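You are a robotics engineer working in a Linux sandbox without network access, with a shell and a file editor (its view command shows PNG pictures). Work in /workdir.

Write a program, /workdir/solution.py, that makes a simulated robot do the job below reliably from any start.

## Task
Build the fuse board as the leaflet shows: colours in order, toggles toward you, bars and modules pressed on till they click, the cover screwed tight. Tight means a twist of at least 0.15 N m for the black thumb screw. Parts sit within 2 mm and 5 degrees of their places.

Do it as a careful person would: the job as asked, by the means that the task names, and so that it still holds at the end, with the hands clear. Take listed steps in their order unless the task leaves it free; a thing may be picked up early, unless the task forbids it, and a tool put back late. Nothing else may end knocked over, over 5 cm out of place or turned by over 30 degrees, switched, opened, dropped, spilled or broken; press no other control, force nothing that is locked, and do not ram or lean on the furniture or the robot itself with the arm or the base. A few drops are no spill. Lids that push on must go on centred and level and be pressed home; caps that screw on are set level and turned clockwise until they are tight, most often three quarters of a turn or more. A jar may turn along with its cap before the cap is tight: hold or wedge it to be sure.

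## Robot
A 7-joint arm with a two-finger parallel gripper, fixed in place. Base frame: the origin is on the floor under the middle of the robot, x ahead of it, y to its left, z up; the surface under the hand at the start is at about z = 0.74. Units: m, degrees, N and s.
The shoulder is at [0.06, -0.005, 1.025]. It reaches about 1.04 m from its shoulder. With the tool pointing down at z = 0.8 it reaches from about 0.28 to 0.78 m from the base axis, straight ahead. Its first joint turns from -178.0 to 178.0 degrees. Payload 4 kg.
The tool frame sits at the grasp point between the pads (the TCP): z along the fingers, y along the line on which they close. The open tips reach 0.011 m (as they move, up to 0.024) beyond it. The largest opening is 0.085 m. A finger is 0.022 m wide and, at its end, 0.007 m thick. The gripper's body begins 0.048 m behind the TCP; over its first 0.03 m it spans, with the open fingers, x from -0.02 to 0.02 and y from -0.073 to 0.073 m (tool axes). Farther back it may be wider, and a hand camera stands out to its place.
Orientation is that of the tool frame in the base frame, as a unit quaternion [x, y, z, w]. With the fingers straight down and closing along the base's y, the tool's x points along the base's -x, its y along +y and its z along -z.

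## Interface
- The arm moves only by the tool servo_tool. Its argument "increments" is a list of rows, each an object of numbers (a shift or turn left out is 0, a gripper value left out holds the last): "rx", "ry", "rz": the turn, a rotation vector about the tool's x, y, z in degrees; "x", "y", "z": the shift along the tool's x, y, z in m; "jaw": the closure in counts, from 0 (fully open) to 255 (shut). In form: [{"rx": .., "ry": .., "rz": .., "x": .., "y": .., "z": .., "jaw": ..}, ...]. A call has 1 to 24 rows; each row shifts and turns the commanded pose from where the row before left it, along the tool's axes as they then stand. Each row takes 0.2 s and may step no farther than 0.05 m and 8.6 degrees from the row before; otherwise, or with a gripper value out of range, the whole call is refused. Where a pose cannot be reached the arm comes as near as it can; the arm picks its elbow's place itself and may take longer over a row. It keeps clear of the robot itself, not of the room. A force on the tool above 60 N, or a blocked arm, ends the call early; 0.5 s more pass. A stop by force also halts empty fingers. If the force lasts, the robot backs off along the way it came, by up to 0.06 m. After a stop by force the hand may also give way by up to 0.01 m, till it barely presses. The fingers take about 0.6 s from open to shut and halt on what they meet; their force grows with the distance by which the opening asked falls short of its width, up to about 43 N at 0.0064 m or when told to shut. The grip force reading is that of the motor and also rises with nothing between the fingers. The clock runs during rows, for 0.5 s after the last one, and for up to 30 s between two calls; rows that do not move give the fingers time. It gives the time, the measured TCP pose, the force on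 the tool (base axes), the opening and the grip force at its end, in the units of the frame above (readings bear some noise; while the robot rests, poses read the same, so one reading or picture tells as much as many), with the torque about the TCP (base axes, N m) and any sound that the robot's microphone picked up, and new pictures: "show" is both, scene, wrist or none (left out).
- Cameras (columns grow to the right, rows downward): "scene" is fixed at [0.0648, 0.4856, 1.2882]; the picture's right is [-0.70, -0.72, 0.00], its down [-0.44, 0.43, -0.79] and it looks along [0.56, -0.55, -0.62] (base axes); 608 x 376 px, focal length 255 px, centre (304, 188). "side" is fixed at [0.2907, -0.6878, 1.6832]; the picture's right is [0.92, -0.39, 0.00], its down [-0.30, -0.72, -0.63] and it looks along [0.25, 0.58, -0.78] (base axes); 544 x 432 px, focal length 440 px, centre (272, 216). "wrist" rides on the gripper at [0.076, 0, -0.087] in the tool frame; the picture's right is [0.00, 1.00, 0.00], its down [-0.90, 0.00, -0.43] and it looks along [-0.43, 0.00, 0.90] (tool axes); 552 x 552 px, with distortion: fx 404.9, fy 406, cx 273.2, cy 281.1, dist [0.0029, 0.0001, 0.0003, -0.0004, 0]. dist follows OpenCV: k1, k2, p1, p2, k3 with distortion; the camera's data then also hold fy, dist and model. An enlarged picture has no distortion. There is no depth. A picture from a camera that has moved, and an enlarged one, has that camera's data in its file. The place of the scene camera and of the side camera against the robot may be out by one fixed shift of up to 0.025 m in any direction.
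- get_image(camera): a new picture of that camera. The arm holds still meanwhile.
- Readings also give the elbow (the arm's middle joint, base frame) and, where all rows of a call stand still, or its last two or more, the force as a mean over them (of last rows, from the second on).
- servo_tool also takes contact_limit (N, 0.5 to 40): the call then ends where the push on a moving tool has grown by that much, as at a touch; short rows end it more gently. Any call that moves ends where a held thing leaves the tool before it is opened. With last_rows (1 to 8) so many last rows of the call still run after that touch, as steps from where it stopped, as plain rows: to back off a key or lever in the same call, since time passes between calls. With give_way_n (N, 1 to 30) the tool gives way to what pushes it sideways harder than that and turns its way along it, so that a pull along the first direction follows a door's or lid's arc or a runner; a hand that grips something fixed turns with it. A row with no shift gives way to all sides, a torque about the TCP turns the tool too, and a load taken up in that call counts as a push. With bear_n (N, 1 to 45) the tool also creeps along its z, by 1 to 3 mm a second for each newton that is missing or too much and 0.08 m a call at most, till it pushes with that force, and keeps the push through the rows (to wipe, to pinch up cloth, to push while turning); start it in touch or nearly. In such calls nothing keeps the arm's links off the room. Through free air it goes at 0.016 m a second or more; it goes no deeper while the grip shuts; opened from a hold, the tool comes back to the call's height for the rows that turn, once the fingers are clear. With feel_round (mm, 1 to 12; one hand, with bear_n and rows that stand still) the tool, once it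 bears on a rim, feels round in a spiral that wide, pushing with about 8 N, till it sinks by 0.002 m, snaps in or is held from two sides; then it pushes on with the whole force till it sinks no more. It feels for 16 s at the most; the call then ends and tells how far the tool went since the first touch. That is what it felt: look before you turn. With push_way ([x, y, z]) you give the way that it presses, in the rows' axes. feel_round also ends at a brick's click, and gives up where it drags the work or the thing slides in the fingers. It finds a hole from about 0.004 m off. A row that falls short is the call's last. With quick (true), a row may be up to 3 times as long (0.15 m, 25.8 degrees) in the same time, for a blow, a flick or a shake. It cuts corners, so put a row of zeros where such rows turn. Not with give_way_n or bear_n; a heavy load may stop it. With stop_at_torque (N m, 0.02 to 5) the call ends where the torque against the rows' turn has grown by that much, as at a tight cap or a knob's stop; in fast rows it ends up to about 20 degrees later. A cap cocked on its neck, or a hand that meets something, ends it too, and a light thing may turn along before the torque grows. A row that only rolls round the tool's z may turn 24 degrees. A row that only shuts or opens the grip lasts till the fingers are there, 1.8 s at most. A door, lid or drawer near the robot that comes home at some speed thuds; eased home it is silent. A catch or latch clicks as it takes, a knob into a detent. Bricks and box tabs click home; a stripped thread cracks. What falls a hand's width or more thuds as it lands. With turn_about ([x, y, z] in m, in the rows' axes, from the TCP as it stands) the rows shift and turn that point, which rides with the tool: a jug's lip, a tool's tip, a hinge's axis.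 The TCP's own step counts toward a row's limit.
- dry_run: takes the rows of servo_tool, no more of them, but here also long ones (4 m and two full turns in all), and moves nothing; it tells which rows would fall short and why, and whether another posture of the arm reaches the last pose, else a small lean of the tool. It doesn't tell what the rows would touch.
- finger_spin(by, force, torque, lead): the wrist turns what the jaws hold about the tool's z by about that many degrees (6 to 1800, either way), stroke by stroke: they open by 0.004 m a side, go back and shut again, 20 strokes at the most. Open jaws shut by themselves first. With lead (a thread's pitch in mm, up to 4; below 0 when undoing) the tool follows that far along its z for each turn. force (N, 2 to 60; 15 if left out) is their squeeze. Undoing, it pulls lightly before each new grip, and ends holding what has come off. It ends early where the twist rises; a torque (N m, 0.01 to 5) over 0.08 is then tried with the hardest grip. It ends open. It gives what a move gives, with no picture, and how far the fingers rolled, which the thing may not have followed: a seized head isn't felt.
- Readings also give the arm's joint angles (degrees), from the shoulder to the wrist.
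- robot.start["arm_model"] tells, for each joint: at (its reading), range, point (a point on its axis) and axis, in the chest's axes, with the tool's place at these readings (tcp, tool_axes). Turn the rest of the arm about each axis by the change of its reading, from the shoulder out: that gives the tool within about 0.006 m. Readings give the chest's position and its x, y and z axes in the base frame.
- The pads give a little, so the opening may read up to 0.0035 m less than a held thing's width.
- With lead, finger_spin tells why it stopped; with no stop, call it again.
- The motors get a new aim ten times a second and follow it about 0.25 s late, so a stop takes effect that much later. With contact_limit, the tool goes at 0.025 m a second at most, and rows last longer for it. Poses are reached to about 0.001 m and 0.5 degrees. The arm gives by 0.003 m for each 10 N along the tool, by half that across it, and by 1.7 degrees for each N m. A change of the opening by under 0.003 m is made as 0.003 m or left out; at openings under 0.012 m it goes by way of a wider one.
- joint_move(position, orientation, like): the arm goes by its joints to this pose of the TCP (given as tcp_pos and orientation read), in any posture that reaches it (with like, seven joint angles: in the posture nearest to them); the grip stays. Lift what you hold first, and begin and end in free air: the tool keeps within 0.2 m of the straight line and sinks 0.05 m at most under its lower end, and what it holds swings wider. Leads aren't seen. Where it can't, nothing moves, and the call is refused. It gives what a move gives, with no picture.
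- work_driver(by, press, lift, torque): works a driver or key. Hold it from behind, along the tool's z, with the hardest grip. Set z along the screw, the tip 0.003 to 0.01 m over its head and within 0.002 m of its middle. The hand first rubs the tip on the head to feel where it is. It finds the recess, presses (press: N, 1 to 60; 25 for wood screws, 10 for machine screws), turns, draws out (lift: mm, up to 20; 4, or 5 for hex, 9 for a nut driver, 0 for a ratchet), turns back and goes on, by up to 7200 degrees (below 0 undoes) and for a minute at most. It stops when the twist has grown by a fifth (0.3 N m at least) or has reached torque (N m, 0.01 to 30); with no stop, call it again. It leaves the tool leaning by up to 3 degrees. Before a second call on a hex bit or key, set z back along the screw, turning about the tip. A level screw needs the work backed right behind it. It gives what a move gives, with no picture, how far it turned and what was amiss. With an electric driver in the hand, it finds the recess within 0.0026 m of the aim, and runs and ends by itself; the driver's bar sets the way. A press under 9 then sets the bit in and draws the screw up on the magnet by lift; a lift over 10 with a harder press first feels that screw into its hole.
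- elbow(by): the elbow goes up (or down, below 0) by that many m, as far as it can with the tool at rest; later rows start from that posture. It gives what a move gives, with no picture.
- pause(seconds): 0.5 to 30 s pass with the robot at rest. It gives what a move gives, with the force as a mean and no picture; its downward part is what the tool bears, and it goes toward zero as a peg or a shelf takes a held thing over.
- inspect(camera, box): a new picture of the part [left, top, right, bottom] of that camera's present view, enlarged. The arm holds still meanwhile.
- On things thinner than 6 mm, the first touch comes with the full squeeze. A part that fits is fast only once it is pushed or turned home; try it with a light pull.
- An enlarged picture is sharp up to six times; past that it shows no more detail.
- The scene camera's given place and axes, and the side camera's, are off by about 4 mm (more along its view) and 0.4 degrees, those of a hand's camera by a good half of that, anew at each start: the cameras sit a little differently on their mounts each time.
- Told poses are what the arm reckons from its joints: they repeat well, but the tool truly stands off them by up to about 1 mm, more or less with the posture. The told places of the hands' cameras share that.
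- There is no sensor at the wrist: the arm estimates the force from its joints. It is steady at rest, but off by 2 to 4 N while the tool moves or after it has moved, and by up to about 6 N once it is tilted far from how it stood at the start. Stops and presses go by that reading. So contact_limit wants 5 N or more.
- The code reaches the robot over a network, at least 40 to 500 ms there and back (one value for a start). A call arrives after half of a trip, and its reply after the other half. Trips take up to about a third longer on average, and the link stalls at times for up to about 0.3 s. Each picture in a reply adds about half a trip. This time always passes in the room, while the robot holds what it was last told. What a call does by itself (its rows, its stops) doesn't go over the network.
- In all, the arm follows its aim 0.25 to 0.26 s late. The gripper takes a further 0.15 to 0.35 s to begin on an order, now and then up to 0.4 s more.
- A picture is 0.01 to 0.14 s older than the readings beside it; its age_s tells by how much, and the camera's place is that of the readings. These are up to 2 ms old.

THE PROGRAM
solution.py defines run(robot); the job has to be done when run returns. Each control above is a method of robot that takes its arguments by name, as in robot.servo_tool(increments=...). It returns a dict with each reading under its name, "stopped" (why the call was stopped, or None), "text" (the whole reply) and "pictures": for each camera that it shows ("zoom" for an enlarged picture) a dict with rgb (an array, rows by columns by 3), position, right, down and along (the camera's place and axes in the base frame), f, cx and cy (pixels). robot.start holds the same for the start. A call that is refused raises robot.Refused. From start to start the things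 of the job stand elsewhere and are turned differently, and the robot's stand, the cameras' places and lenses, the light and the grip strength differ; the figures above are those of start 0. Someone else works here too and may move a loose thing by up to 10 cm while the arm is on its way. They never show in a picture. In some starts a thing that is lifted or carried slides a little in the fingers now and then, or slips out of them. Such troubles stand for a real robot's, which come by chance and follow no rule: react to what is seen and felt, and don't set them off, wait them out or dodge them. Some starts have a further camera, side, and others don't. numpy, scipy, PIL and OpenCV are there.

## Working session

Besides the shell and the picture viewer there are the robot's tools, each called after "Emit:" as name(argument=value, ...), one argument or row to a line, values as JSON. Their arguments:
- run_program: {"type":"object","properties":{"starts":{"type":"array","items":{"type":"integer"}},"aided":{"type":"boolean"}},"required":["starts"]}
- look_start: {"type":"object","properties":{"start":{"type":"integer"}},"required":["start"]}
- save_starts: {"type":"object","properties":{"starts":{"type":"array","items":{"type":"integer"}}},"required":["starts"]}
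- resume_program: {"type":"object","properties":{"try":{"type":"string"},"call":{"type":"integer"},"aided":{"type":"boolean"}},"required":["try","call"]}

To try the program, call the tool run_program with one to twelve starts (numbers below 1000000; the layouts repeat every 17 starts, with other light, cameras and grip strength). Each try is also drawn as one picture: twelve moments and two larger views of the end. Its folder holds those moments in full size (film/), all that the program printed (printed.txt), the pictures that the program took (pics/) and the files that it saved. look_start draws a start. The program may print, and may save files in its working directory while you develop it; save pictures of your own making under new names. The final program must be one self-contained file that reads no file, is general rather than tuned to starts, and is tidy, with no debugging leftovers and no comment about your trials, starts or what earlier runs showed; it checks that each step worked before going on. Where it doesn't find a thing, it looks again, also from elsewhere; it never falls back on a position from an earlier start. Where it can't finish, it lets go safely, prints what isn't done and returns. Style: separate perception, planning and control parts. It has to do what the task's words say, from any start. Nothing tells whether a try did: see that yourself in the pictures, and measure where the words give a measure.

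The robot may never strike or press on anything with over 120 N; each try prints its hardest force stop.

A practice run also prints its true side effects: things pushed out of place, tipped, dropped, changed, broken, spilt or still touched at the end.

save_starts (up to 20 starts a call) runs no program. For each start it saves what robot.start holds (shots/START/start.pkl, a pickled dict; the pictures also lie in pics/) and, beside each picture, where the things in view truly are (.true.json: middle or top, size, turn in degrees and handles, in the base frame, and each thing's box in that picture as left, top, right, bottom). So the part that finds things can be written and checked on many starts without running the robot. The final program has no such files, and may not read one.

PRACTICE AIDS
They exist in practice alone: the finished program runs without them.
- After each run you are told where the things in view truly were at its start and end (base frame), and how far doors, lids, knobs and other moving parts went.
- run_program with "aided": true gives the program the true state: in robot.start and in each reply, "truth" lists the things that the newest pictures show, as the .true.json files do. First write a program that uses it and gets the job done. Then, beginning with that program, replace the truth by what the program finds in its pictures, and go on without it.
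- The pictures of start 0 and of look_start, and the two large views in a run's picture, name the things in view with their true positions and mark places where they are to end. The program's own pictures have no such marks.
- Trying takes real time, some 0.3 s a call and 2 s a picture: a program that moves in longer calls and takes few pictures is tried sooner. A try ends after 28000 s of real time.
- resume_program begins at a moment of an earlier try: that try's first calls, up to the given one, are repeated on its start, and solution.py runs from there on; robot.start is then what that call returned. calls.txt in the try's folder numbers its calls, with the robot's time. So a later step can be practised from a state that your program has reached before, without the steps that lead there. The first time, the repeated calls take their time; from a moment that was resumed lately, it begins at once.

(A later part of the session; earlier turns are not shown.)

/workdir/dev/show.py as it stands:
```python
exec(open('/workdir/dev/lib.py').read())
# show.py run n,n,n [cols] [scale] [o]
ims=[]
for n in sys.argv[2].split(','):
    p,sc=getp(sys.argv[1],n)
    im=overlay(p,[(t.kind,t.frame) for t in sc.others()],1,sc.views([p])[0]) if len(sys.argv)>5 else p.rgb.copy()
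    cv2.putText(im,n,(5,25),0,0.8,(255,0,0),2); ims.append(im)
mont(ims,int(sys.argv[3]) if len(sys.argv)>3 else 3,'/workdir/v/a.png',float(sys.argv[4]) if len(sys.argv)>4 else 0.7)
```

```bash
cd /workdir; awk '/== .* fit the blue bar/,/== .* fit the green bar/' runs/026_start114/log.txt | cut -c1-200 | head -90; python dev/show.py 026_start114 75,86,274 3 1.0 o
```

```text
== 2 fit the blue bar call 58 t 139.4 cpu 28 pics 22
   #59 146s se21  [ 508.3 -363.   866.6] e2.6/0.5  F [ 1.2  1.2 -0.9] w85.3 q[-50  44 -30  83  41  56  94]  
   #60 146s se1  [ 505.9 -362.8  868.7] e0.8/0.3  F [ 2.3  1.2 -1. ] w85.3 q[-50  44 -30  84  41  55  93]  
   #62 152s se24  [ 500.6 -404.   865.6] e0.9/0.3  F [ 0.9  2.7 -1.7] w85.3 q[-52  60 -12  44   0  89   7]  
   #63 153s se1  [ 500.9 -405.1  866.7] e0.8/0.4  F [ 1.6  0.6 -1.6] w85.3 q[-52  60 -12  44  -1  90   6]  
 refine blue bar [61, 64] [ 506.4 -379.3  757.8   90.    -0.1    0.1] -> [ 506.5 -379.   757.4   90.     0.     0.1] sight2.0 agr0.66 new0.38 sup0.62 mk0.70
 pick blue bar [  0.    0.   29.9 180.    0.  180. ] w14 c0.5 lean0
   #65 157s se13  [ 505.9 -379.3  822.5] e0.8/0.2  F [ 1.4 -1.5 -3.1] w30.0 q[-38  49   5  73  -4  58 -46]  
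 last_look 66 [ 0.2 -0.3  0. ] sight1.00 agr0.52 sup0.67
   #67 159s se2 cont=12 [ 506.1 -379.1  813.4] e0.6/0.2  F [ 0.9  0.5 -1.6] w30.0   
   #68 160s se4 cont=8.0 [ 507.1 -379.6  800.5] e0.4/0.2  F [ 2.7  0.6 -0.9] w30.0   
   #69 161s se4 cont=8.0 [ 506.4 -379.1  786.7] e0.6/0.3  F [ 1.4  0.5 -0.5] w30.0   
   #70 163s se1  [ 506.5 -379.   786.9] e0.4/0.3  F [ 1.4  0.5 -0.4] w14.0 q[-38  52   5  74  -5  54 -46]  
   #71 165s se6 cont=20 [ 506.6 -378.8  817.6] e0.5/0.3  F [ 0.7  0.3 -4.7] w14.0   
 hold 72 [ 0.1 -0.1 -0.4  0.  -0.   0. ] sup0.63 agr0.51
   #73 170s se24  [568.8 -74.5 823.7] e2.4/0.1  F [ 1.6  1.7 -0.6] w14.0 q[ -6  41   4  90  -4  49 -78]  
   #74 171s se1  [568.6 -74.7 819.8] e1.8/0.1  F [0.6 2.1 0.2] w14.0 q[ -6  42   4  90  -4  48 -78]  
 hold 75 [-0.  -0.   0.  -0.1 -0.   0. ] sup0.59 agr0.48
 adjust [-0.3  0.   0.3 -0.1] gain0.82 err0.5
 line_up lean0 sight0.14 agr0.27 sup0.72 case [ 520.4 -131.3  -90.1] doubt0.5
   #76 172s se1 cont=8.0 [569.6 -75.2 816.5] e1.9/0.2 rel[-0.   0.3 15.1] F [0.7 1.3 0.8] w14.0   
   #77 173s se1 cont=8.0 [569.7 -75.1 815.4] e1.3/0.2 rel[-0.1  0.4 14. ] F [0.5 1.6 0.4] w14.0   
   #78 174s se1 cont=8.0 [568.6 -75.6 812.9] e1.6/0.2 rel[ 0.4 -0.7 11.5] F [ 1.5  0.6 -0.8] w14.0   
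   #79 174s se1 cont=8.0 [568.9 -75.5 810. ] e2.0/0.3 rel[ 0.3 -0.4  8.6] F [ 0.6  1.2 -0.4] w14.0   
   #80 176s se5 cont=7 [569.4 -75.6 809.9] e11.7/0.2 rel[0.4 0.1 8.5] F [ 1.2  2.3 -0.4] w14.0  TOUCH 
   #81 177s se5 cont=11 [570.  -75.2 809.9] e13.5/0.3 rel[-0.   0.7  8.5] F [ 0.9  2.7 -0.6] w14.0  TOUCH 
   #82 179s se5 cont=15 [570.  -75.2 809.9] e13.5/0.2 rel[-0.   0.7  8.5] F [ 1.4  2.7 -1.6] w14.0  TOUCH 
   #83 180s se3 bear=2 [569.9 -75.  809.9] e0.2/0.2 rel[-0.2  0.5  8.5] F [2.  1.9 2.8] w14.0   
   #84 181s se3  [569.7 -75.3 819.2] e2.2/0.2 rel[ 0.1  0.4 17.8] F [ 1.1  1.8 -4.9] w14.0 q[ -5  42   5  90  -4  48 -78]  
   #85 182s se4  [569.5 -75.3 821.1] e0.3/0.1 rel[ 0.1  0.2 19.7] F [ 2.1  1.6 -5.4] w14.0 q[ -5  41   5  90  -4  48 -78]  
 hold 86 [-0.  -0.   0.  -0.1 -0.1 -0. ] sup0.60 agr0.48
 adjust [ 0.2  0.2  0.3 -0. ] gain0.69 err0.5
 line_up lean0 sight0.15 agr0.29 sup0.70 case [ 520.3 -131.2  -90.1] doubt0.4
   #87 184s se1 cont=8.0 [568.7 -73.7 818.7] e0.5/0.1 rel[-1.4 -0.5 17.3] F [ 2.   0.4 -3.2] w14.0   
   #88 184s se1 cont=8.0 [569.  -74.  816.1] e0.5/0.1 rel[-1.1 -0.2 14.7] F [ 2.   0.4 -3.4] w14.0   
   #89 185s se1 cont=8.0 [569.1 -73.9 813. ] e0.5/0.2 rel[-1.2 -0.1 11.6] F [ 1.5  1.2 -2.4] w14.0   
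   #90 186s se1 cont=8.0 [569.6 -74.  810.5] e0.5/0.2 rel[-1.1  0.4  9.1] F [ 1.5  2.  -2.1] w14.0   
   #91 187s se5 cont=7 [569.8 -74.4 810. ] e13.7/0.1 rel[-0.7  0.6  8.6] F [ 1.5  1.9 -1.9] w14.0  TOUCH 
   #92 189s se5 cont=11 [569.9 -74.4 809.9] e13.5/0.1 rel[-0.7  0.7  8.5] F [ 1.9  1.8 -2.2] w14.0  TOUCH 
   #93 190s se5 cont=15 [569.8 -74.4 809.9] e13.5/0.2 rel[-0.7  0.6  8.5] F [ 1.5  1.5 -2.4] w14.0  TOUCH 
   #94 208s se8 bear=9 feel=3 [570.7 -70.9 809.3] e3.7/0.9 rel[-4.2  1.5  7.9] F [0.3 1.4 5.6] w14.0   {'the tool went since the first touch': [0.0007, 0.0031, -0.0007]}
   #95 209s se5 cont=7 [569.8 -70.9 808.8] e12.4/0.7 rel[-4.2  0.6  7.4] F [1.4 2.1 0.3] w14.0  TOUCH 
   #96 210s se3 bear=2 [570.9 -70.8 808.7] e1.1/0.3 rel[-4.3  1.7  7.3] F [1.7 2.5 1.8] w14.0   
   #97 211s se3  [571.5 -71.  820.5] e1.1/0.0 rel[-4.1  2.3 19.1] F [ 0.3  2.4 -2.2] w14.0 q[ -3  42   7  90  -6  48 -78]  
   #98 213s se4  [569.2 -75.7 820.8] e0.8/0.2 rel[ 0.6  0.  19.4] F [ 0.1  3.4 -1.6] w14.0 q[ -4  42   7  91  -6  48 -77]  
 hold 99 [-0.1 -0.1 -0.8 -0.1  0.5  0.1] sup0.61 agr0.53
 adjust [ 0.1  0.1  0.3 -0. ] gain0.68 err0.5
 line_up lean0 sight0.16 agr0.29 sup0.71 case [ 520.2 -131.1  -90.1] doubt0.4
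   #100 214s se1 cont=8.0 [568.8 -75.3 817.1] e1.8/0.5 rel[ 0.2 -0.3 16.5] F [-0.3  2.5 -0.5] w14.0   
   #101 214s se1 cont=8.0 [567.3 -74.6 815.3] e0.8/0.6 rel[-0.5 -1.8 14.7] F [ 1.4  1.2 -0.7] w14.0   
   #102 215s se1 cont=8.0 [567.9 -75.1 812.3] e1.1/0.5 rel[-0.  -1.2 11.7] F [ 2.6  1.2 -2.4] w14.0   
   #103 216s se1 cont=8.0 [567.8 -75.3 809.1] e1.5/0.2 rel[ 0.2 -1.3  8.5] F [ 4.8  0.8 -3. ] w14.0   
   #104 217s se5 cont=7 [568.3 -75.3 808.9] e11.7/0.2 rel[ 0.2 -0.8  8.3] F [ 3.   1.2 -2.5] w14.0  TOUCH 
   #105 219s se5 cont=11 [568.6 -75.7 808.8] e13.2/0.0 rel[ 0.6 -0.5  8.2] F [ 2.5  1.2 -2.4] w14.0  TOUCH 
   #106 220s se5 cont=15 [568.8 -75.6 808.8] e13.2/0.1 rel[ 0.5 -0.3  8.2] F [ 3.3  2.5 -1.6] w14.0  TOUCH 
   #107 238s se8 bear=9 feel=3 [568.1 -71.9 808.2] e3.8/1.1 rel[-3.2 -1.   7.6] F [-0.3  0.9  8.4] w14.0   {'the tool went since the first touch': [-0.0004, 0.0035, -0.0007]}
   #108 239s se5 cont=7 [568.  -71.9 808.1] e12.5/0.8 rel[-3.2 -1.1  7.5] F [0.2 1.6 1.7] w14.0  TOUCH 
   #109 240s se3 bear=2 [568.8 -72.4 808.4] e1.0/0.7 rel[-2.7 -0.3  7.8] F [1.2 0.3 0. ] w14.0   
   #110 241s se3  [569.3 -72.1 820.6] e0.6/0.1 rel[-3.   0.2 20. ] F [ 0.7  1.5 -3.2] w14.0 q[ -3  41   8  91  -8  48 -75]  
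   #111 244s se9  [568.8 -72.1 892.7] e0.4/0.2 rel[-3.1 -0.3 92.1] F [ 0.6  0.8 -3.8] w14.0 q[ -3  36   9  86  -7  58 -76]  
 put_down [ 506.5 -379.   757.4   90.     0.     0.1] lean0
   #112 248s se19  [ 505.9 -378.   816.1] e0.9/0.3 rel[303.  -62.4  15.6] F [ 1.9  0.4 -1. ] w14.0 q[-36  50   9  74  -8  57 -44]  
   #113 250s se7 cont=10 [ 506.1 -378.3  789.9] e0.5/0.3 rel[303.3 -62.2 -10.6] F [ 2.2  1.5 -1.7] w14.0   
   #114 253s se14 cont=6 [ 506.  -378.4  785.5] e6.7/0.3 rel[303.4 -62.3 -15. ] F [1.9 2.  0.5] w14.0  TOUCH 
   #115 254s se1  [ 506.  -378.4  785.4] e0.1/0.0 rel[303.4 -62.3 -15.1] F [ 2.3  2.  -0.2] w30.0 q[-36  52   9  75  -9  54 -43]  
   #116 256s se4  [ 506.2 -377.9  820.5] e0.7/0.1 rel[302.9 -62.1  20. ] F [ 1.   2.2 -2.2] w30.0 q[-36  49   9  74  -9  58 -44]  
   #117 258s se8  [ 505.4 -378.6  867. ] e0.6/0.1 rel[303.6 -62.9  66.5] F [-0.1  1.9 -1.4] w30.0 q[-36  46  10  71  -8  64 -44]  
   #118 262s se17  [ 555.9 -196.8  976.4] e1.4/0.2 rel[121.6 -12.9 175.8] F [ 2.7 -0.1 -1.7] w85.3 q[-26  43   1  58  -9  92 -32]  
   #120 267s se21  [542.9 -51.6 973.4] e1.3/0.4 rel[-23.5 -26.2 172.7] F [ 1.6  1.1 -1.2] w85.3 q[ -4  30 -14  85  27  72  14]  
   #122 271s se16  [453.1 -26.4 949.2] e1.6/0.2 rel[ -48.5 -116.1  148.5] F [ 1.5  0.6 -0.8] w85.3 q[ -4  15 -27 120  49  50  57]  
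 refine case [119, 121, 123] [ 520.2 -131.1  739.3  -90.1    0.     0. ] -> [ 520.4 -130.9  739.1  -90.1    0.    -0. ] sight2.8 agr0.85 new0.79 sup0.72 mk1.00
!! #123 Could not fit the blue bar yet: it does not go in.
   #124 277s se21  [ 505.8 -361.5  866.9] e0.7/0.2 rel[286.4 -62.9  66.4] F [-0.7  0.3 -1. ] w85.3 q[-43  42 -18  85  32  51  99]  
   #126 283s se24  [ 501.2 -403.5  864.7] e0.7/0.2 rel[328.4 -67.5  64.2] F [ 0.9  1.2 -3.8] w85.3 q[-48  60   0  45 -10  89  12]  
   #127 284s se1  [ 501.  -403.8  865.6] e0.6/0.2 rel[328.7 -67.7  65.1] F [ 0.   1.3 -3. ] w85.3 q[-48  60   0  44 -10  90  10]  
 refine blue bar [125, 128] [ 506.2 -378.5  757.2   89.8    0.     0.1] -> [ 506.8 -378.3  757.6   90.     0.1    0.1] sight2.0 agr0.65 new0.38 sup0.63 mk0.70
 pick blue bar [  0.    0.   29.9   0.    0.  180. ] w14 c0.5 lean0
   #129 290s se23  [ 506.3 -378.2  822.1] e0.8/0.4  F [ 0.9  0.7 -0.1] w30.0 q[-53  52 -25  72  23  60 115]  
 last_look 130 [-0.  -0.6  0.1] sight1.00 agr0.61 sup0.64
   #131 291s se2 cont=12 [ 506.4 -378.5  813.4] e0.6/0.2  F [ 0.8  0.2 -0.3] w29.5   
   #132 292s se4 cont=8.0 [ 506.1 -378.5  800. ] e1.3/0.3  F [ 1.2 -0.1 -0.3] w29.5   
   #133 294s se4 cont=8.0 [ 507.1 -378.8  787.2] e0.9/0.4  F [ 1.2 -0.2 -1.7] w29.5   
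   #134 295s se1  [ 507.  -378.8  787.1] e1.0/0.2  F [ 1.5  0.4 -1.6] w14.0 q[-52  55 -24  74  24  56 114]  
   #135 297s se6 cont=20 [ 507.5 -379.1  818.1] e0.2/0.2  F [ 3.3  0.3 -5.4] w14.0   
 hold 136 [ 0.2 -0.   0.2  0.2  0.1 -0.3] sup0.58 agr0.58
   #137 303s se24  [ 568.3 -184.6  891.4] e1.5/0.2  F [ 2.   1.2 -2. ] w14.0 q[-19  39   2  80  -2  62  -3]  
   #138 307s se17  [569.1 -74.  820.9] e1.2/0.4  F [ 1.7 -0.5 -1. ] w14.0 q[  2  42  17  90 -15  50 -69]  
 hold 139 [ 0.1 -0.  -0.3 -0.   0.   0.1] sup0.60 agr0.55
 adjust [ 0.4 -0.1  0.5 -0.1] gain0.82 err0.5
 line_up lean0 sight0.15 agr0.26 sup0.65 case [ 520.2 -131.2  -90.1] doubt0.5
```

View /workdir/v/a.png

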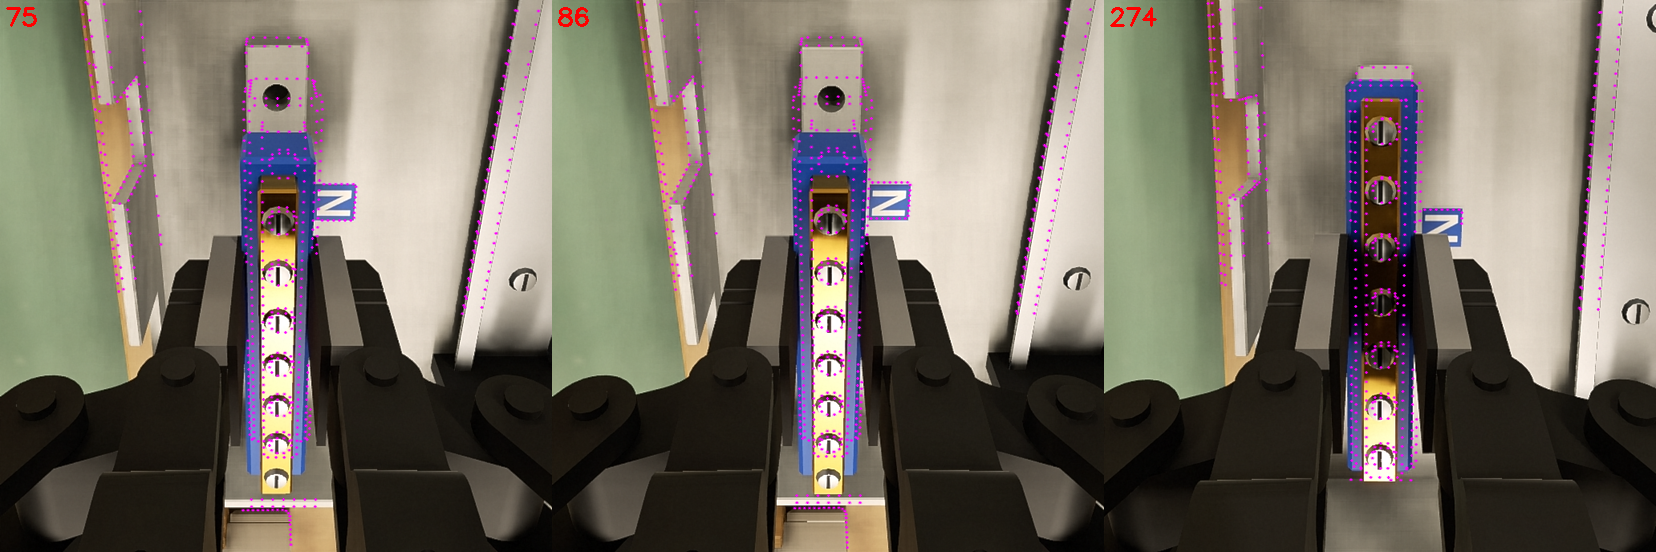

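```bash
cd /workdir; cat src/e_scene.py
```

```text
# ======================================================================================
# Perception: the scene, and how things are found in it
# ======================================================================================

SEARCH_AREA = ((0.15, 0.98), (-0.75, 0.65))
CONVINCING = 0.62
GRAVE_DOUBT = 3 * MM
WIDE_REACHES = (16, 10, 6, 4, 2.5, 1.5, 0.8, 0.5)
WHOLE_AREA = Table([(x, y) for x in SEARCH_AREA[0] for y in SEARCH_AREA[1]])


def area_grid(step, area=SEARCH_AREA, heights=(TABLE_Z,)):
    return np.stack(np.meshgrid(np.arange(*area[0], step), np.arange(*area[1], step), heights, indexing="ij"), -1)


def mat_map(pictures):
    """Points on the table top, and at which of them the pictures show bare mat."""
    grid = area_grid(0.01)[:, :, 0]
    votes = np.zeros(grid.shape[:2])
    for picture in pictures:
        cells, inside = picture.cells(picture.project(grid)[0])
        inside &= picture.finger_depth.flat[cells] == np.inf
        votes += inside * np.where(picture.shades.flat[cells] == list(SHADES).index("mat"), 1, -1)
    return grid, ndimage.binary_opening(votes > 0, iterations=2)


def colour_gains(pictures):
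    """The gains that undo the camera's exposure and colour cast, going by the mat."""
    mat = np.concatenate([p.small[p.shades == list(SHADES).index("mat")] for p in pictures])
    return MAT_RGB / np.median(mat, 0) if len(mat) > 1000 else np.ones(3)


def pad_kind(opening):
    """The two finger pads as the camera sees them, in the tool frame."""
    tip, face = tip_reach(opening) / MM + 0.4, opening / 2 / MM
    outline = [(s * x - 0.3, tip - z) for s in SIDES for x, z in ((11, 37.5), (11, 3.35), (7.65, 0))]
    solids = [prism(outline, 1, (s * (face + 0.1), s * (face + 6.75)), "steel") for s in SIDES]
    for s in SIDES:
        solids.append(block((10.65, 10.75), (s * (face + 1.65), s * (face + 6.75)), (tip - 37.5, tip - 3.35), "steel"))
        solids[-1].paint = True
    return Kind("pads", Shape(solids, MM))


def camera_correction(picture):
    """Where the camera truly sits against where it is told to, from a picture of the fingers; or None."""
    kind = pad_kind(picture.opening)
    bare = Picture(picture.rgb, picture.frame, picture.focal, picture.centre, picture.tool, None)
    views = [View(bare, [], WHOLE_AREA)]
    slack = np.repeat((3 * MM, 0.004), 3)
    fits = [Fit(kind, picture.frame @ shift_mm(*offset) @ inverse(picture.frame) @ picture.tool, views, slack,
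                picture.frame, (4, 3, 2, 1.2, 0.7, 0.4, 0.4), size_error=0)
            for offset in [(0, 0, 0), *(3 * np.r_[np.eye(3), -np.eye(3)])]]
    best = max(fits, key=lambda fit: fit.support)
    if best.support < 0.45:
        return None
    return inverse(picture.frame) @ picture.tool @ inverse(best.frame) @ picture.frame


def orientations():
    """Turns to try: lying on each face at every heading, and a spread of all others."""
    faces = [np.eye(3), turn(X, 90), turn(X, -90), turn(Y, 90), turn(Y, -90), turn(X, 180)]
    flat = [turn(Z, yaw) @ face for face in faces for yaw in range(0, 360, 12)]
    k = np.arange(700) + 0.5
    inner, outer = np.sqrt(k / 700), np.sqrt(1 - k / 700)
    a, b = 2 * math.pi * k / math.sqrt(2), 2 * math.pi * k / 1.5337512
    spread = Rotation.from_quat(np.c_[inner * np.sin(a), inner * np.cos(a), outer * np.sin(b), outer * np.cos(b)])
    return np.concatenate([flat, spread.as_matrix()])


ORIENTATIONS = orientations()


def marks(kind):
    """What gives a part away: a colour, the size of its patch, and where that lies on the part."""
    if kind in MODULES:
        return [("white", 0.02, kind.shape.middle), (kind.colour, 0.006, (0, -0.01, 0.073))]
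    if kind in BARS:
        return [(kind.colour, 0.012, (0, 0, 0.008))]
    return {BLANK: [("grey", 0.016, kind.shape.middle)], COMB: [("red", 0.012, (0, 0, 0.008))],
            ENTRY: [("black", 0.008, kind.shape.middle)], SCREW: [("black", 0.008, (0, 0, 0.011))]}[kind]


def blobs(views, table, colour, radius, area, count):
    """The places where the views agree on most of a colour that nothing known accounts for."""
    grid = area_grid(0.005, area, TABLE_Z + np.array((8, 16, 24, 34, 46, 60, 76, 90)) * MM).astype(np.float32)
    total, sight = np.zeros((2, *grid.shape[:-1]), np.float32)
    for view in views:
        size = view.picture.size
        news = np.maximum(AGREES[COLOURS.index(colour), view.shades] - view.explained, 0).reshape(size, size)
        reach = 0.35 * radius * view.picture.focal / (view.picture.eye[2] - TABLE_Z)
        news = np.sqrt(cv2.GaussianBlur(news, (0, 0), reach)).ravel()
        cells, seen, _ = view.in_sight(grid)
        total += np.log(news[cells] + 0.1) * seen
        sight += seen
    merit = np.exp((total - 1.2) / (sight + 0.6)) * table.holds(grid[..., :2])
    places = []
    while len(places) < count and merit.max() > 0.3:
        places.append(grid.reshape(-1, 3)[merit.argmax()].astype(float))
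        merit[((grid - places[-1]) ** 2).sum(-1) < (2.2 * radius + 0.005) ** 2] = 0
    return places


def fits_about(kind, place, anchor, views, shift, keep, guesses=()):
    """Fits of a part, turned any way, with its `anchor` near a place. A round one is also tried on either end."""
    def frames(rotations):
        return np.array([pose(place - rotation @ anchor, rotation) for rotation in rotations])

    ends = frames([np.eye(3), turn(X, 180)] if kind.round else [])
    return (search(kind, np.array([*frames(ORIENTATIONS), *guesses]), views, shift, 14, keep=keep)
            + [Fit(kind, frame, views, reaches=WIDE_REACHES[2:]) for frame in ends])


def standing_poses(kind, area, step, yaws, height=TABLE_Z):
    places = area_grid(step, area, (height,)).reshape(-1, 3)
    frames = np.tile(np.eye(4), (len(yaws), len(places), 1, 1))
    for frame, yaw in zip(frames, yaws):
        frame[:, :3, :3], frame[:, :3, 3] = turn(Z, yaw), places - turn(Z, yaw) @ (kind.shape.middle * (1, 1, 0))
    return frames.reshape(-1, 4, 4)


def levelled(frame):
    """The pose of a large thing that stands flat on the mat at about this place."""
    return pose((*frame[:2, 3], TABLE_Z), turn(Z, heading(frame[:3, 0])))


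def around(point, reach):
    return [(value - reach, value + reach) for value in point[:2]]


def best_of(fits):
    return max(fits, key=lambda fit: fit.score, default=None)


def look_alikes(kind):
    """Turns after which a part looks nearly, but not quite, the same."""
    if kind is SCREW:
        return [shift_mm(z=22.5) @ turned(X, 180)]
    turns = {ENTRY: [turn(Y, angle) for angle in (90, 180, 270)], BLANK: [turn(X, 180)]}.get(kind, [])
    turns = [turn(Z, 180)] if kind in MODULES else turns
    return [pose(kind.shape.middle - rotation @ kind.shape.middle, rotation) for rotation in turns]


def plausible(fit, support=0.33):
    return fit is not None and fit.sight > 0.25 and fit.agreement > 0.4 and fit.support > support and fit.marked > 0.3


class Scene:
    """The table and the things on it, as far as they are known."""

    def __init__(self):
        self.table = WHOLE_AREA
        self.case, self.cover, self.comb = Thing(CASE), Thing(COVER), Thing(COMB)
        self.module_tray, self.cover_tray, self.leaflet = Thing(MODULE_TRAY), Thing(COVER_TRAY), Thing(LEAFLET)
        self.large = [self.case, self.module_tray, self.cover_tray, self.cover, self.leaflet]
        self.parts = [self.comb] + [Thing(kind) for kind in MODULES + BARS + [BLANK] * 2 + [ENTRY] * 4 + [SCREW] * 2]
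        self.things = self.large + self.parts
        self.strays = []

    def others(self, *left_out):
        return [t for t in self.things if t.frame is not None and t not in left_out]

    def loose(self, *left_out):
        return [t for t in self.parts if t.frame is not None and t.seat is None and t not in left_out]

    def in_case(self, thing):
        case = self.case.frame
        return case is not None and (abs(carry(inverse(case), thing.middle)[:2]) < (0.14, 0.09)).all()

    def missing(self, things):
        return [t for t in things if t.frame is None and t.seat is None]

    def obstacles(self, *left_out):
        """The boxes of all known things but these, and what is seated in them."""
        return sum((t.boxes for t in self.others(*left_out) + self.strays if not (t.seat and t.seat.base in left_out)),
                   Boxes.none())

    def hidden(self, eye, points, *left_out):
        rays = points - eye
        return self.obstacles(*left_out).crossed(eye, rays, np.ones(len(rays))).any(1)

    def views(self, pictures, *left_out):
        return [View(picture, self.others(*left_out), self.table) for picture in pictures]

    def whole(self, thing, pictures):
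        """A thing and what is seated in it as one kind, and the views in which to fit that."""
        parts = [t for t in self.things if t.seat and t.seat.base is thing and t.kind is not SCREW]
        return assembly(thing, *parts), self.views(pictures, thing, *parts)

    def take_stock(self, pictures, area=SEARCH_AREA):
        """Looks for every thing that has no known place: the large ones, those in nests, then the rest."""
        for thing in self.missing(self.large):
            self._accept(thing, self._find_in_nest(thing, pictures) or self._find_large(thing, pictures, area), 0.25)
        for thing in self.missing(self.parts):
            self._accept(thing, self._find_in_nest(thing, pictures))
        for support, count in ((0.42, 2), (0.33, 4)):
            for thing in self.missing(self.parts):
                if thing.kind not in (SCREW, ENTRY):
                    self._accept(thing, self._find_part(thing, pictures, area, count), support)
            self._find_black_parts(pictures, area, support)

    def review(self, pictures, area):
        """Takes stock afresh of what is missing, and of what the pictures do not show where it was."""
        doubted = {}
        for thing in self.others():
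            if thing.seat is None and sum(picture.shows(thing.middle) for picture in pictures) > 1:
                large, (kind, views) = thing in self.large, self.whole(thing, pictures)
                fit = Fit(kind, thing.frame, views, (STANDING if large else FREE) / 5)
                if fit.sight > 0.8 and not plausible(fit, 0.25 if large else 0.4):
                    doubted[thing], thing.frame = thing.frame, None
        self.take_stock(pictures, area)
        for thing in self.missing(doubted):
            thing.frame = doubted[thing]

    @staticmethod
    def _accept(thing, fit, support=0.33):
        if plausible(fit, support):
            thing.frame, thing.doubt = fit.frame, 2 * MM if fit.support > 0.55 else GRAVE_DOUBT

    def can_rest(self, thing, frame):
        """Whether a thing could lie there: not in the air, in the table or within something else."""
        corners = carry(frame, thing.shape.hull)
        lowest, middle = corners[:, 2].min() - TABLE_Z, carry(frame, thing.shape.middle)
        inner = carry(frame, thing.shape.filling)
        buried = sum(other.shape.holds(carry(inverse(other.frame), inner)).mean() for other in self.others(thing)
                     if np.linalg.norm(other.middle - middle) < other.shape.radius + thing.shape.radius)
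        touching = thing.shape.boxes.clearance(frame, self.obstacles(thing))[0] < 6 * MM
        return lowest > -6 * MM and buried < 0.15 and (lowest < 0.03 or touching) and self.table.holds(middle[:2])

    def likeliest(self, thing, fits):
        return next((fit for fit in sorted(fits, key=lambda fit: -fit.score) if self.can_rest(thing, fit.frame)), None)

    def refine(self, thing, pictures):
        """Fits a thing afresh in close pictures of where it was last seen; None if it is not there."""
        kind, views = self.whole(thing, pictures)
        if thing in self.large:
            fits = [Fit(kind, thing.frame, views), Fit(kind, thing.frame, views, reaches=WIDE_REACHES)]
            fit = self.likeliest(thing, [fit for fit in fits if plausible(fit, 0.4)])
            if fit is None or kind is COVER or angle_between(fit.frame[:3, 2], Z) > 1.5:
                return fit
            return Fit(kind, levelled(fit.frame), views, STANDING)
        fit = Fit(kind, thing.frame, views)
        if not plausible(fit, CONVINCING):
            shift = 0.004 + 0.08 * kind.shape.radius
            others = fits_about(kind, thing.middle, kind.shape.middle, views, shift, 4, [thing.frame])
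            fit = self.likeliest(thing, [fit] + others)
        if fit is not None:
            fit = self.likeliest(thing, [fit] + [Fit(kind, fit.frame @ twin, views) for twin in look_alikes(kind)])
        return fit if plausible(fit, 0.42) or (plausible(fit) and fit.agreement > 0.75 and fit.news > 0.55) else None

    def in_hand(self, hold, picture):
        """Fits a held thing, which may have turned between the pads or slid; None if it does not show."""
        kind, views = hold.thing.kind, self.views([picture], hold.thing)
        down = -picture.tool[2, :3]
        pads = picture.tool @ pose(hold.pivot, turn(Y, math.degrees(math.atan2(down[0], down[2]))))
        fit = Fit(kind, picture.tool @ hold.frame, views, IN_HAND, pads)
        if not plausible(fit, 0.56):
            moves = np.array(list(itertools.product(range(-12, 13, 2), range(-12, 21, 2), range(-40, 41, 5))))
            frames = pads @ np.array([shift_mm(x, 0, z) @ turned(Y, angle) for x, z, angle in moves])
            frames, odds = frames @ inverse(pads) @ picture.tool @ hold.frame, abs(moves) @ (0.03, 0.005, 0.004)
            likeliest = distinct(kind, frames, likeness(kind, frames, views, 96, 1.5 * MM) - odds, 8, 2 * MM)
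            others = [(Fit(kind, frames[k], views, IN_HAND, pads), 0.12 + odds[k]) for k in likeliest]
            fit = max([(fit, 0)] + others, key=lambda pair: pair[0].score - pair[1])[0]
        return fit if fit.support > 0.3 and fit.agreement > 0.3 else None

    def locate(self, base, pictures, about, doubt):
        """Fits a thing together with what is seated in it, close to where it is thought to be."""
        (kind, views), doubt = self.whole(base, pictures), max(doubt / MM, 0.8)
        return Fit(kind, base.frame, views, UNMOVED * doubt, about, (2 * doubt, 1.5 * doubt, 0.8, 0.5))

    def touch_up(self, pictures, *left_out):
        """Improves the poses of the other parts that these pictures happen to show well."""
        for thing in self.loose(*left_out):
            if sum(picture.shows(thing.middle) for picture in pictures) > 1:
                fit = Fit(thing.kind, thing.frame, self.views(pictures, thing), FREE / 5)
                if plausible(fit, CONVINCING) and fit.sight > 0.8:
                    thing.frame = fit.frame

    def nests(self, kind):
        """The poses in which the trays hold things of a kind."""
        if kind in MODULES or kind is BLANK:
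            tray = self.module_tray
            spots = [shift_mm(x, y, 9) @ turned(Z, yaw) for x, y, _ in MODULE_NESTS for yaw in (0, 180)]
        else:
            tray = self.cover_tray
            spots = {ENTRY: [shift_mm(x, 0, 9) for x in ENTRY_NESTS], COVER: [shift_mm(0, 133, 9)]}.get(kind, [])
        return [] if tray.frame is None else [tray.frame @ spot for spot in spots]

    def is_nested(self, thing):
        return any(gap(thing.frame, nest)[0] < 4 * MM for nest in self.nests(thing.kind))

    def _find_in_nest(self, thing, pictures):
        kind, frames = thing.kind, np.array(self.nests(thing.kind))
        if not len(frames):
            return None
        views = self.views(pictures, thing)
        best = np.argsort(-likeness(kind, frames, views, Aspects.COUNT, 2 * MM))[:2]
        fit = self.likeliest(thing, [Fit(kind, frame, views, NESTED) for frame in frames[best]])
        return fit if plausible(fit, 0.42) and fit.marked > 0.45 and fit.news > 0.15 else None

    def _find_large(self, thing, pictures, area):
        kind, views = self.whole(thing, pictures)
        yaws = (-100, -90, -80) if kind is LEAFLET else range(0, 360, 15)
        frames = standing_poses(kind, area, 0.04, yaws)
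        if kind is not LEAFLET:
            frames = frames[self.table.holds(frames[:, :2, 3], 0.05)]
        fits = search(kind, frames, views, 0.02, 8, standing=True, keep=3)
        if kind is LEAFLET:
            likeliest = distinct(kind, frames, likeness(kind, frames, views, 96, 0.012), 14, 0.03)
            fits += [Fit(kind, frame, views, STANDING, reaches=WIDE_REACHES) for frame in frames[likeliest]]
        half_turn = pose(kind.shape.middle) @ turned(Z, 180) @ pose(-kind.shape.middle)
        if kind is not LEAFLET:
            fits.append(Fit(kind, best_of(fits).frame @ half_turn, views, STANDING))
        return Fit(kind, best_of(fits).frame, views, FREE if kind is COVER else STANDING)

    def _find_part(self, thing, pictures, area, count):
        kind, views = thing.kind, self.views(pictures, thing)
        fits = []
        for colour, radius, anchor in marks(kind):
            for place in blobs(views, self.table, colour, radius, area, count):
                fits += fits_about(kind, place, anchor, views, radius * 0.6, 3)
        return self.likeliest(thing, [fit for fit in fits if plausible(fit)])

    def _find_black_parts(self, pictures, area, support):
        """Screws and entries look much alike: each dark spot goes to the kind that fits it better."""
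        missing = [t for t in self.missing(self.parts) if t.kind in (SCREW, ENTRY)]
        if not missing:
            return
        views, fits = self.views(pictures), []
        for place in blobs(views, self.table, "black", 0.008, area, len(missing) + 2):
            for kind in (SCREW, ENTRY):
                fits += fits_about(kind, place, marks(kind)[0][2], views, 0.005, 2)
        for fit in sorted(fits, key=lambda fit: -fit.score):
            thing = next((t for t in missing if t.kind is fit.kind and t.frame is None), None)
            middle = carry(fit.frame, fit.kind.shape.middle)
            if thing is not None and self.can_rest(thing, fit.frame) and all(
                    np.linalg.norm(t.middle - middle) > 0.016 for t in missing if t.frame is not None):
                self._accept(thing, fit, support)
```

```bash
cd /workdir; sed -n 150,467p src/d_vision.py
```

```text
    def finger_depth(self):
        canvas = self.canvas()
        if self.opening is not None:
            canvas.draw(finger_shape(round(self.opening, 3)), inverse(self.frame) @ self.tool)
        return canvas.depth

    def layer(self, thing):
        """The cells that a thing covers, with its depth and colour there."""
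        key = thing.frame.tobytes()
        if self._layers.get(thing, (None,))[0] != key:
            canvas = self.canvas()
            if self.shows(thing.middle, 1.5 * thing.shape.radius):
                canvas.draw(thing.shape, inverse(self.frame) @ thing.frame)
            cells = np.flatnonzero(canvas.depth < np.inf).astype(np.int32)
            self._layers[thing] = key, (cells, canvas.depth.flat[cells], palette(thing.kind)[canvas.colour.flat[cells]])
        return self._layers[thing][1]

    def edges_near(self, pixels, along, reach):
        """The way to the likeliest edge across from each point, in pixels, and that edge's contrast."""
        normal = along[:, ::-1] * (1, -1)
        steps = np.arange(-reach - 2, reach + 3)
        line = (pixels[:, None] + steps[:, None] * normal[:, None]).astype(np.float32)
        profile = sum(TONE[cv2.remap(self.rgb, line + np.float32(k * along[:, None]), None, cv2.INTER_LINEAR,
                                     borderMode=cv2.BORDER_REPLICATE)] for k in (-3, -1.5, 0, 1.5, 3)) / 5
        slope = ndimage.gaussian_filter1d(profile, 0.9, axis=1, order=1, mode="nearest")[:, 1:-1]
        slope = np.sqrt((slope ** 2).sum(-1))
        before, here, after = slope[:, :-2], slope[:, 1:-1], slope[:, 2:]
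        peak = (here > before) & (here >= after) & (here > 2)
        offset = steps[2:-2] + peak * 0.5 * (before - after) / np.minimum(before - 2 * here + after, -1e-6)
        merit = peak * here / (here + 8) * np.exp(-(offset / reach) ** 2)
        best = np.arange(len(merit)), merit.argmax(1)
        return normal, offset[best], (peak * here)[best]


# A tone curve that lifts the contrast within dark things.
TONE = (255 * ((np.arange(256) + 6) / 261) ** 0.7).astype(np.float32)


@functools.lru_cache(maxsize=None)
def finger_shape(opening):
    boxes = finger_boxes(opening).grown(0.5 * MM)
    signs = np.array(list(itertools.product(SIDES, repeat=3)))
    return Shape([Solid((centre + (signs * half) @ axes.T) / MM, "anything")
                  for centre, axes, half in zip(boxes.centres, boxes.axes, boxes.halves)], 0.1)


class View:
    """A picture together with what is expected in it: the table, the known things and the fingers."""

    def __init__(self, picture, things, table):
        self.picture = picture
        canvas = picture.canvas()
        rays = np.stack(np.broadcast_arrays(canvas.across, canvas.down[:, None], np.float32(1)), -1).reshape(-1, 3)
        rays = rays @ picture.frame[:3, :3].T.astype(np.float32)
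        depth = np.float32(TABLE_Z - picture.eye[2]) / np.minimum(rays[:, 2], -1e-3)
        on_table = table.holds(picture.eye[:2] + rays[:, :2] * depth[:, None])
        colour = np.where(on_table, COLOURS.index("mat"), COLOURS.index("anything"))
        depth += 0.01
        for thing in things:
            cells, near, paint = picture.layer(thing)
            front = near < depth[cells]
            depth[cells[front]], colour[cells[front]] = near[front], paint[front]
        self.shades = picture.shades.ravel()
        self.explained = AGREES[colour, self.shades]
        self.depth = cv2.erode(np.minimum(depth.reshape(canvas.depth.shape), picture.finger_depth),
                               np.ones((3, 3), np.uint8)).ravel()

    def in_sight(self, points):
        """The cells at which points appear, whether nothing known hides them, and their depths."""
        pixels, depth = self.picture.project(points)
        cells, inside = self.picture.cells(pixels)
        return cells, inside & (depth < self.depth[cells] + 3 * MM), depth


class Table:
    """The outline of the mat, as half planes."""

    def __init__(self, corners):
        self.planes = ConvexHull(corners).equations

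    def inset(self, points):
        """How far points lie within the outline."""
        return -functools.reduce(np.maximum, (points[..., 0] * a + points[..., 1] * b + c for a, b, c in self.planes))

    def holds(self, points, margin=0.0):
        return self.inset(points) > margin


def visible_edges(shape, eye):
    """The edge points of a shape that show from an eye in its frame, and which are on its outline."""
    facing = np.einsum("nki,ni->nk", shape.edge_normals, unit(eye - shape.edge_points))
    outline = facing[:, 0] * facing[:, 1] < 0
    chosen = np.flatnonzero(np.where(shape.edge_sharp, facing.max(1) > 0.05, outline))
    chosen = chosen[~shape.hides(eye, shape.edge_points[chosen])]
    return chosen, outline[chosen]


class Aspects:
    """Samples of a shape's faces and edges as it looks from each side, worked out when first needed."""

    COUNT = 160

    def __init__(self, shape):
        self.shape = shape
        self.ready = np.zeros(7 ** 3, bool)
        self.faces, self.edges, self.along = np.zeros((3, 7 ** 3, self.COUNT, 3), np.float32)
        self.colours = np.zeros((7 ** 3, self.COUNT), np.uint8)
        self.face_weights = np.zeros((7 ** 3, self.COUNT), np.float32)

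    def index(self, directions):
        steps = np.round(3 * directions / abs(directions).max(1, keepdims=True)).astype(int)
        index = (steps + 3) @ (49, 7, 1)
        for k in np.unique(index[~self.ready[index]]):
            self._work_out(k)
        return index

    def _spread(self, share, phase):
        """Indices drawn by their shares, so that the first few are as evenly spread as all of them."""
        return np.searchsorted(np.cumsum(share) / share.sum(), (np.arange(self.COUNT) * 0.618034 + phase) % 1)

    def _work_out(self, k):
        shape, random = self.shape, np.random.default_rng(k)
        look = -unit(np.array(np.unravel_index(k, (7, 7, 7))) - 3 + (0.02, 0.03, 0.05))
        right = unit(np.cross(look, (0.48, 0.6, 0.64)))
        distance = 0.25 + shape.radius
        camera = pose(shape.middle - distance * look, np.c_[right, np.cross(look, right), look])
        canvas = Canvas(64, 30 * distance / shape.radius, (31.5, 31.5))
        canvas.draw(shape, inverse(camera))
        rows, columns = np.nonzero(canvas.depth < np.inf)
        colours = canvas.colour[rows, columns]
        share = np.bincount(colours)[colours] ** -0.4 * np.where(colours == COLOURS.index("own"), 1.5, 1)
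        picks = self._spread(share, 0.3)
        rows, columns = rows[picks], columns[picks]
        rays = np.c_[canvas.across[columns], canvas.down[rows], np.ones(self.COUNT)]
        self.faces[k] = carry(camera, rays * canvas.depth[rows, columns, None])
        self.colours[k] = colours[picks]
        self.face_weights[k] = len(colours) / canvas.focal ** 2 * distance ** 2 / shape.radius ** 2
        chosen, outline = visible_edges(shape, camera[:3, 3])
        share = np.linalg.norm(np.cross(shape.edge_along[chosen], look), axis=1) * (1 + outline)
        picks = chosen[self._spread(share, random.random())]
        self.edges[k], self.along[k] = shape.edge_points[picks], shape.edge_along[picks]
        self.ready[k] = True


aspects_of = functools.lru_cache(maxsize=None)(Aspects)


def compare(kind, frames, views, samples, blur):
    """For many poses at once: the share of the thing in sight, how well its colours agree, how much
    of the pictures it explains that nothing else does, and how near its edges lie to seen ones."""
    aspects, colours = aspects_of(kind.shape), palette(kind)
    turns, places = frames[:, :3, :3].astype(np.float32), frames[:, None, :3, 3].astype(np.float32)
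    sums = np.zeros((6, len(frames)))
    for view in views:
        picture = view.picture
        near = np.flatnonzero(picture.shows(turns @ kind.shape.middle + places[:, 0], kind.shape.radius))
        if not len(near):
            continue
        back, place = turns[near].transpose(0, 2, 1), places[near]
        index = aspects.index((back @ (picture.eye - place[:, 0])[..., None])[..., 0] - kind.shape.middle)
        cells, seen, _ = view.in_sight(aspects.faces[index, :samples] @ back + place)
        agrees = AGREES[colours[aspects.colours[index, :samples]], view.shades[cells]] * seen
        size, news = aspects.face_weights[index, 0], agrees - view.explained[cells] * seen
        sums[:4, near] += (seen.mean(1), agrees.mean(1), size * news.mean(1), size * seen.mean(1))
        if blur:
            points = aspects.edges[index, :samples] @ back + place
            cells, seen, depth = view.in_sight(points)
            normal = np.cross(points - picture.eye, aspects.along[index, :samples] @ back) @ picture.frame[:3, :2]
            bins = np.round(np.arctan2(normal[..., 1], normal[..., 0]) * EDGE_BINS / math.pi).astype(int) % EDGE_BINS
            apart = picture.edge_distances[bins, cells] / (4 + 2 * blur * picture.focal / depth)
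            sums[4:6, near] += (seen.mean(1), (np.exp(-apart ** 2) * seen).mean(1))
    sight, agreeing, news, area, edges_seen, edges_met = sums
    area = area + 0.3 * area / np.maximum(sight, 1e-6) + 1e-6
    return sight, agreeing / (sight + 0.3), news / area, edges_met / (edges_seen + 0.3)


def likeness(kind, frames, views, samples=48, blur=None):
    _, agreement, news, edges = compare(kind, frames, views, samples, blur)
    sunk = np.maximum(TABLE_Z - (frames[:, 2, :3] @ kind.shape.hull.T).min(1) - frames[:, 2, 3] - 2 * MM, 0)
    return agreement + news + edges - 20 * sunk


FREE = np.array([0.02, 0.02, 0.02, 0.5, 0.5, 0.5])
STANDING = np.array([0.02, 0.02, 0.0005, 0.001, 0.001, 0.5])
IN_HAND = np.array([0.0007, 0.0003, 0.004, 0.01, 0.05, 0.01])
UNMOVED = np.array([0.001, 0.001, 0.0004, 0.001, 0.001, 0.007])
NESTED = np.array([0.002, 0.002, 0.001, 0.02, 0.02, 0.03])


class Fit:
    """A pose fitted to the edges in some views, with measures of how well it accounts for them.

    `slack` tells how far it may shift and turn from the guess, along the axes of the frame `axes`. In each
    view it may look shifted by a little more, and nearer or farther by what its size may be wrong."""

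    def __init__(self, kind, guess, views, slack=FREE, axes=None, reaches=(4, 2.5, 1.5, 0.8, 0.5), size_error=0.5 * MM):
        self.kind, self.frame, middle = kind, guess, carry(guess, kind.shape.middle)
        self.axes = pose(middle, guess[:3, :3]) if axes is None else axes
        self.views = [view for view in views if view.picture.shows(middle, kind.shape.radius)]
        self.rays = [middle - view.picture.eye for view in self.views]
        spreads = [np.eye(3) * (0.3 * MM) ** 2 + np.outer(ray, ray) * (size_error / kind.shape.radius) ** 2
                   for ray in self.rays]
        self.stiffness = linalg.block_diag(np.diag(slack ** -2.0), *map(np.linalg.inv, spreads))
        self.state = np.zeros(len(self.stiffness))
        self.support = 0.0
        for reach in reaches:
            self._improve(guess, reach * MM)
        self.sight, self.agreement, self.news, _ = (
            float(value[0]) for value in compare(kind, self.frame[None], self.views, Aspects.COUNT, None))
        self.marked = self._marks_agree()
        self.score = self.agreement + self.news + 2 * self.support + 0.5 * self.marked

    def as_seen_in(self, picture):
        """The pose with the small shift that suits one picture, as the arm stood for it."""
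        for view, ray, shift in zip(self.views, map(unit, self.rays), self.state[6:].reshape(-1, 3)):
            if view.picture is picture:
                return pose(shift - ray * (ray @ shift)) @ self.frame
        return self.frame

    def _marks_agree(self):
        """The share of the thing's own colour that shows where it should."""
        aspects, own, agreeing, seen = aspects_of(self.kind.shape), COLOURS.index("own"), 0.0, 0.0
        if self.kind.colour is None:
            return 1.0
        for view in self.views:
            k = aspects.index(carry(inverse(self.frame), view.picture.eye[None]) - self.kind.shape.middle)[0]
            cells, shown, _ = view.in_sight(carry(self.frame, aspects.faces[k, aspects.colours[k] == own]))
            agreeing += AGREES[palette(self.kind)[own], view.shades[cells[shown]]].sum()
            seen += shown.sum()
        return float(agreeing / (seen + 2))

    def _improve(self, guess, reach):
        rows = [self._measure(k, reach) for k in range(len(self.views))]
        rows = [row for row in rows if row is not None]
        if not rows:
            return
        slopes, misses, weights, scales, fine, counts = (np.concatenate(column) for column in zip(*rows))
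        step = np.zeros(len(self.state))
        for _ in range(6):
            trust = weights / (1 + ((misses - slopes @ step) / scales) ** 2) ** 2 / scales ** 2
            normal = slopes.T @ (slopes * trust[:, None]) + self.stiffness
            step = np.linalg.solve(normal, slopes.T @ (trust * misses) - self.stiffness @ self.state)
        self.state += step
        self.frame = squared(self.axes @ untwist(self.state[:6]) @ inverse(self.axes) @ guess)
        met = fine * np.exp(-((misses - slopes @ step) / scales) ** 2 / 2)
        self.support = float((met * counts).sum() / (counts.sum() + 10))

    def _measure(self, k, reach):
        """How far the seen edges lie from the shape's in one view, and how the unknowns move them."""
        view, shape = self.views[k], self.kind.shape
        picture, own = view.picture, slice(6 + 3 * k, 9 + 3 * k)
        frame = pose(self.state[own]) @ self.frame
        chosen, outline = visible_edges(shape, carry(inverse(frame), picture.eye))
        points = carry(frame, shape.edge_points[chosen])
        _, seen, depth = view.in_sight(points)
        if seen.sum() < 8:
            return None
        chosen, outline, points, depth = chosen[seen], outline[seen], points[seen], depth[seen]
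        pixels = picture.project(points)[0]
        along = picture.project(points + 0.1 * MM * shape.edge_along[chosen] @ frame[:3, :3].T)[0] - pixels
        length = np.linalg.norm(along, axis=1) * depth / (0.1 * MM * picture.focal)
        scale = picture.focal / np.median(depth)
        reach = int(np.clip(round(reach * scale), 2, 30))
        normal, misses, contrast = picture.edges_near(pixels, unit(along), reach)
        push = np.c_[normal * picture.focal, -((pixels - picture.centre) * normal).sum(1)] / depth[:, None]
        push = push @ picture.frame[:3, :3].T
        centre = carry(self.axes, self.state[:3])
        slopes = np.zeros((len(points), len(self.state)))
        slopes[:, :3] = push @ self.axes[:3, :3]
        slopes[:, 3:6] = np.cross(points - centre, push) @ self.axes[:3, :3]
        slopes[:, own] = push
        counts = np.minimum(length, 1) * (1 + outline)
        weights = counts * contrast / (contrast + 6) * min(1, 60 / len(points))
        return slopes, misses, weights, np.full(len(points), max(0.8, reach / 3)), contrast / (contrast + 2), counts


def spun(frames, middle, shifts, turns):
    """Poses shifted and turned about a body's middle, both along the base's axes."""
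    out = frames.copy()
    out[:, :3, :3] = Rotation.from_rotvec(turns).as_matrix() @ frames[:, :3, :3]
    out[:, :3, 3] += shifts + (frames[:, :3, :3] - out[:, :3, :3]) @ middle
    return out


def distinct(kind, frames, scores, count, apart):
    """The indices of the best poses, leaving out those that lie close to a better one."""
    order = np.argsort(-scores)[:30 * count]
    marks = np.array([[0, 0, 0], [0, 0, 1], [0, 0, 0] if kind.round else [1, 0, 0]]) * kind.shape.radius * 0.6
    spots = [np.einsum("nij,mj->nmi", frames[order, :3, :3], carry(s, marks + kind.shape.middle))
             + frames[order, None, :3, 3] for s in kind.symmetries[:1 if kind.round else None]]
    free, kept = np.ones(len(order), bool), []
    while free.any() and len(kept) < count:
        k = free.argmax()
        kept.append(order[k])
        for twin in spots:
            free &= np.linalg.norm(twin - spots[0][k], axis=2).max(1) > apart
    return np.array(kept)


def search(kind, frames, views, shift, angle, standing=False, keep=4):
    """Fits from the most promising of many rough poses, which may be off by `shift` and `angle`."""
    random = np.random.default_rng(1)
    scores = np.concatenate([likeness(kind, frames[k:k + 2000], views, 40) for k in range(0, len(frames), 2000)])
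    mask = np.array([1, 1, 0, 0, 0, 1]) if standing else np.ones(6)
    for count, scale in ((40, 1), (30, 0.8), (20, 0.6), (14, 0.45), (10, 0.33), (8, 0.25), (8, 0.18)):
        frames = frames[distinct(kind, frames, scores, count, 2 * shift * max(scale, 0.5))]
        tries = 400 // count
        noise = random.normal(size=(len(frames), tries, 6)) * mask * scale * np.repeat((shift, math.radians(angle)), 3)
        noise *= random.random((len(frames), tries, 6)) < 0.6
        noise[:, 0] = 0
        noise = noise.reshape(-1, 6)
        frames = spun(np.repeat(frames, tries, 0), kind.shape.middle, noise[:, :3], noise[:, 3:])
        scores = likeness(kind, frames, views, 48 if scale > 0.5 else 96, shift * scale * 0.6)
        best = scores.reshape(-1, tries).argmax(1) + np.arange(0, len(scores), tries)
        frames, scores = frames[best], scores[best]
    return [Fit(kind, frame, views, STANDING if standing else FREE)
            for frame in frames[distinct(kind, frames, scores, keep, shift / 2)]]
```

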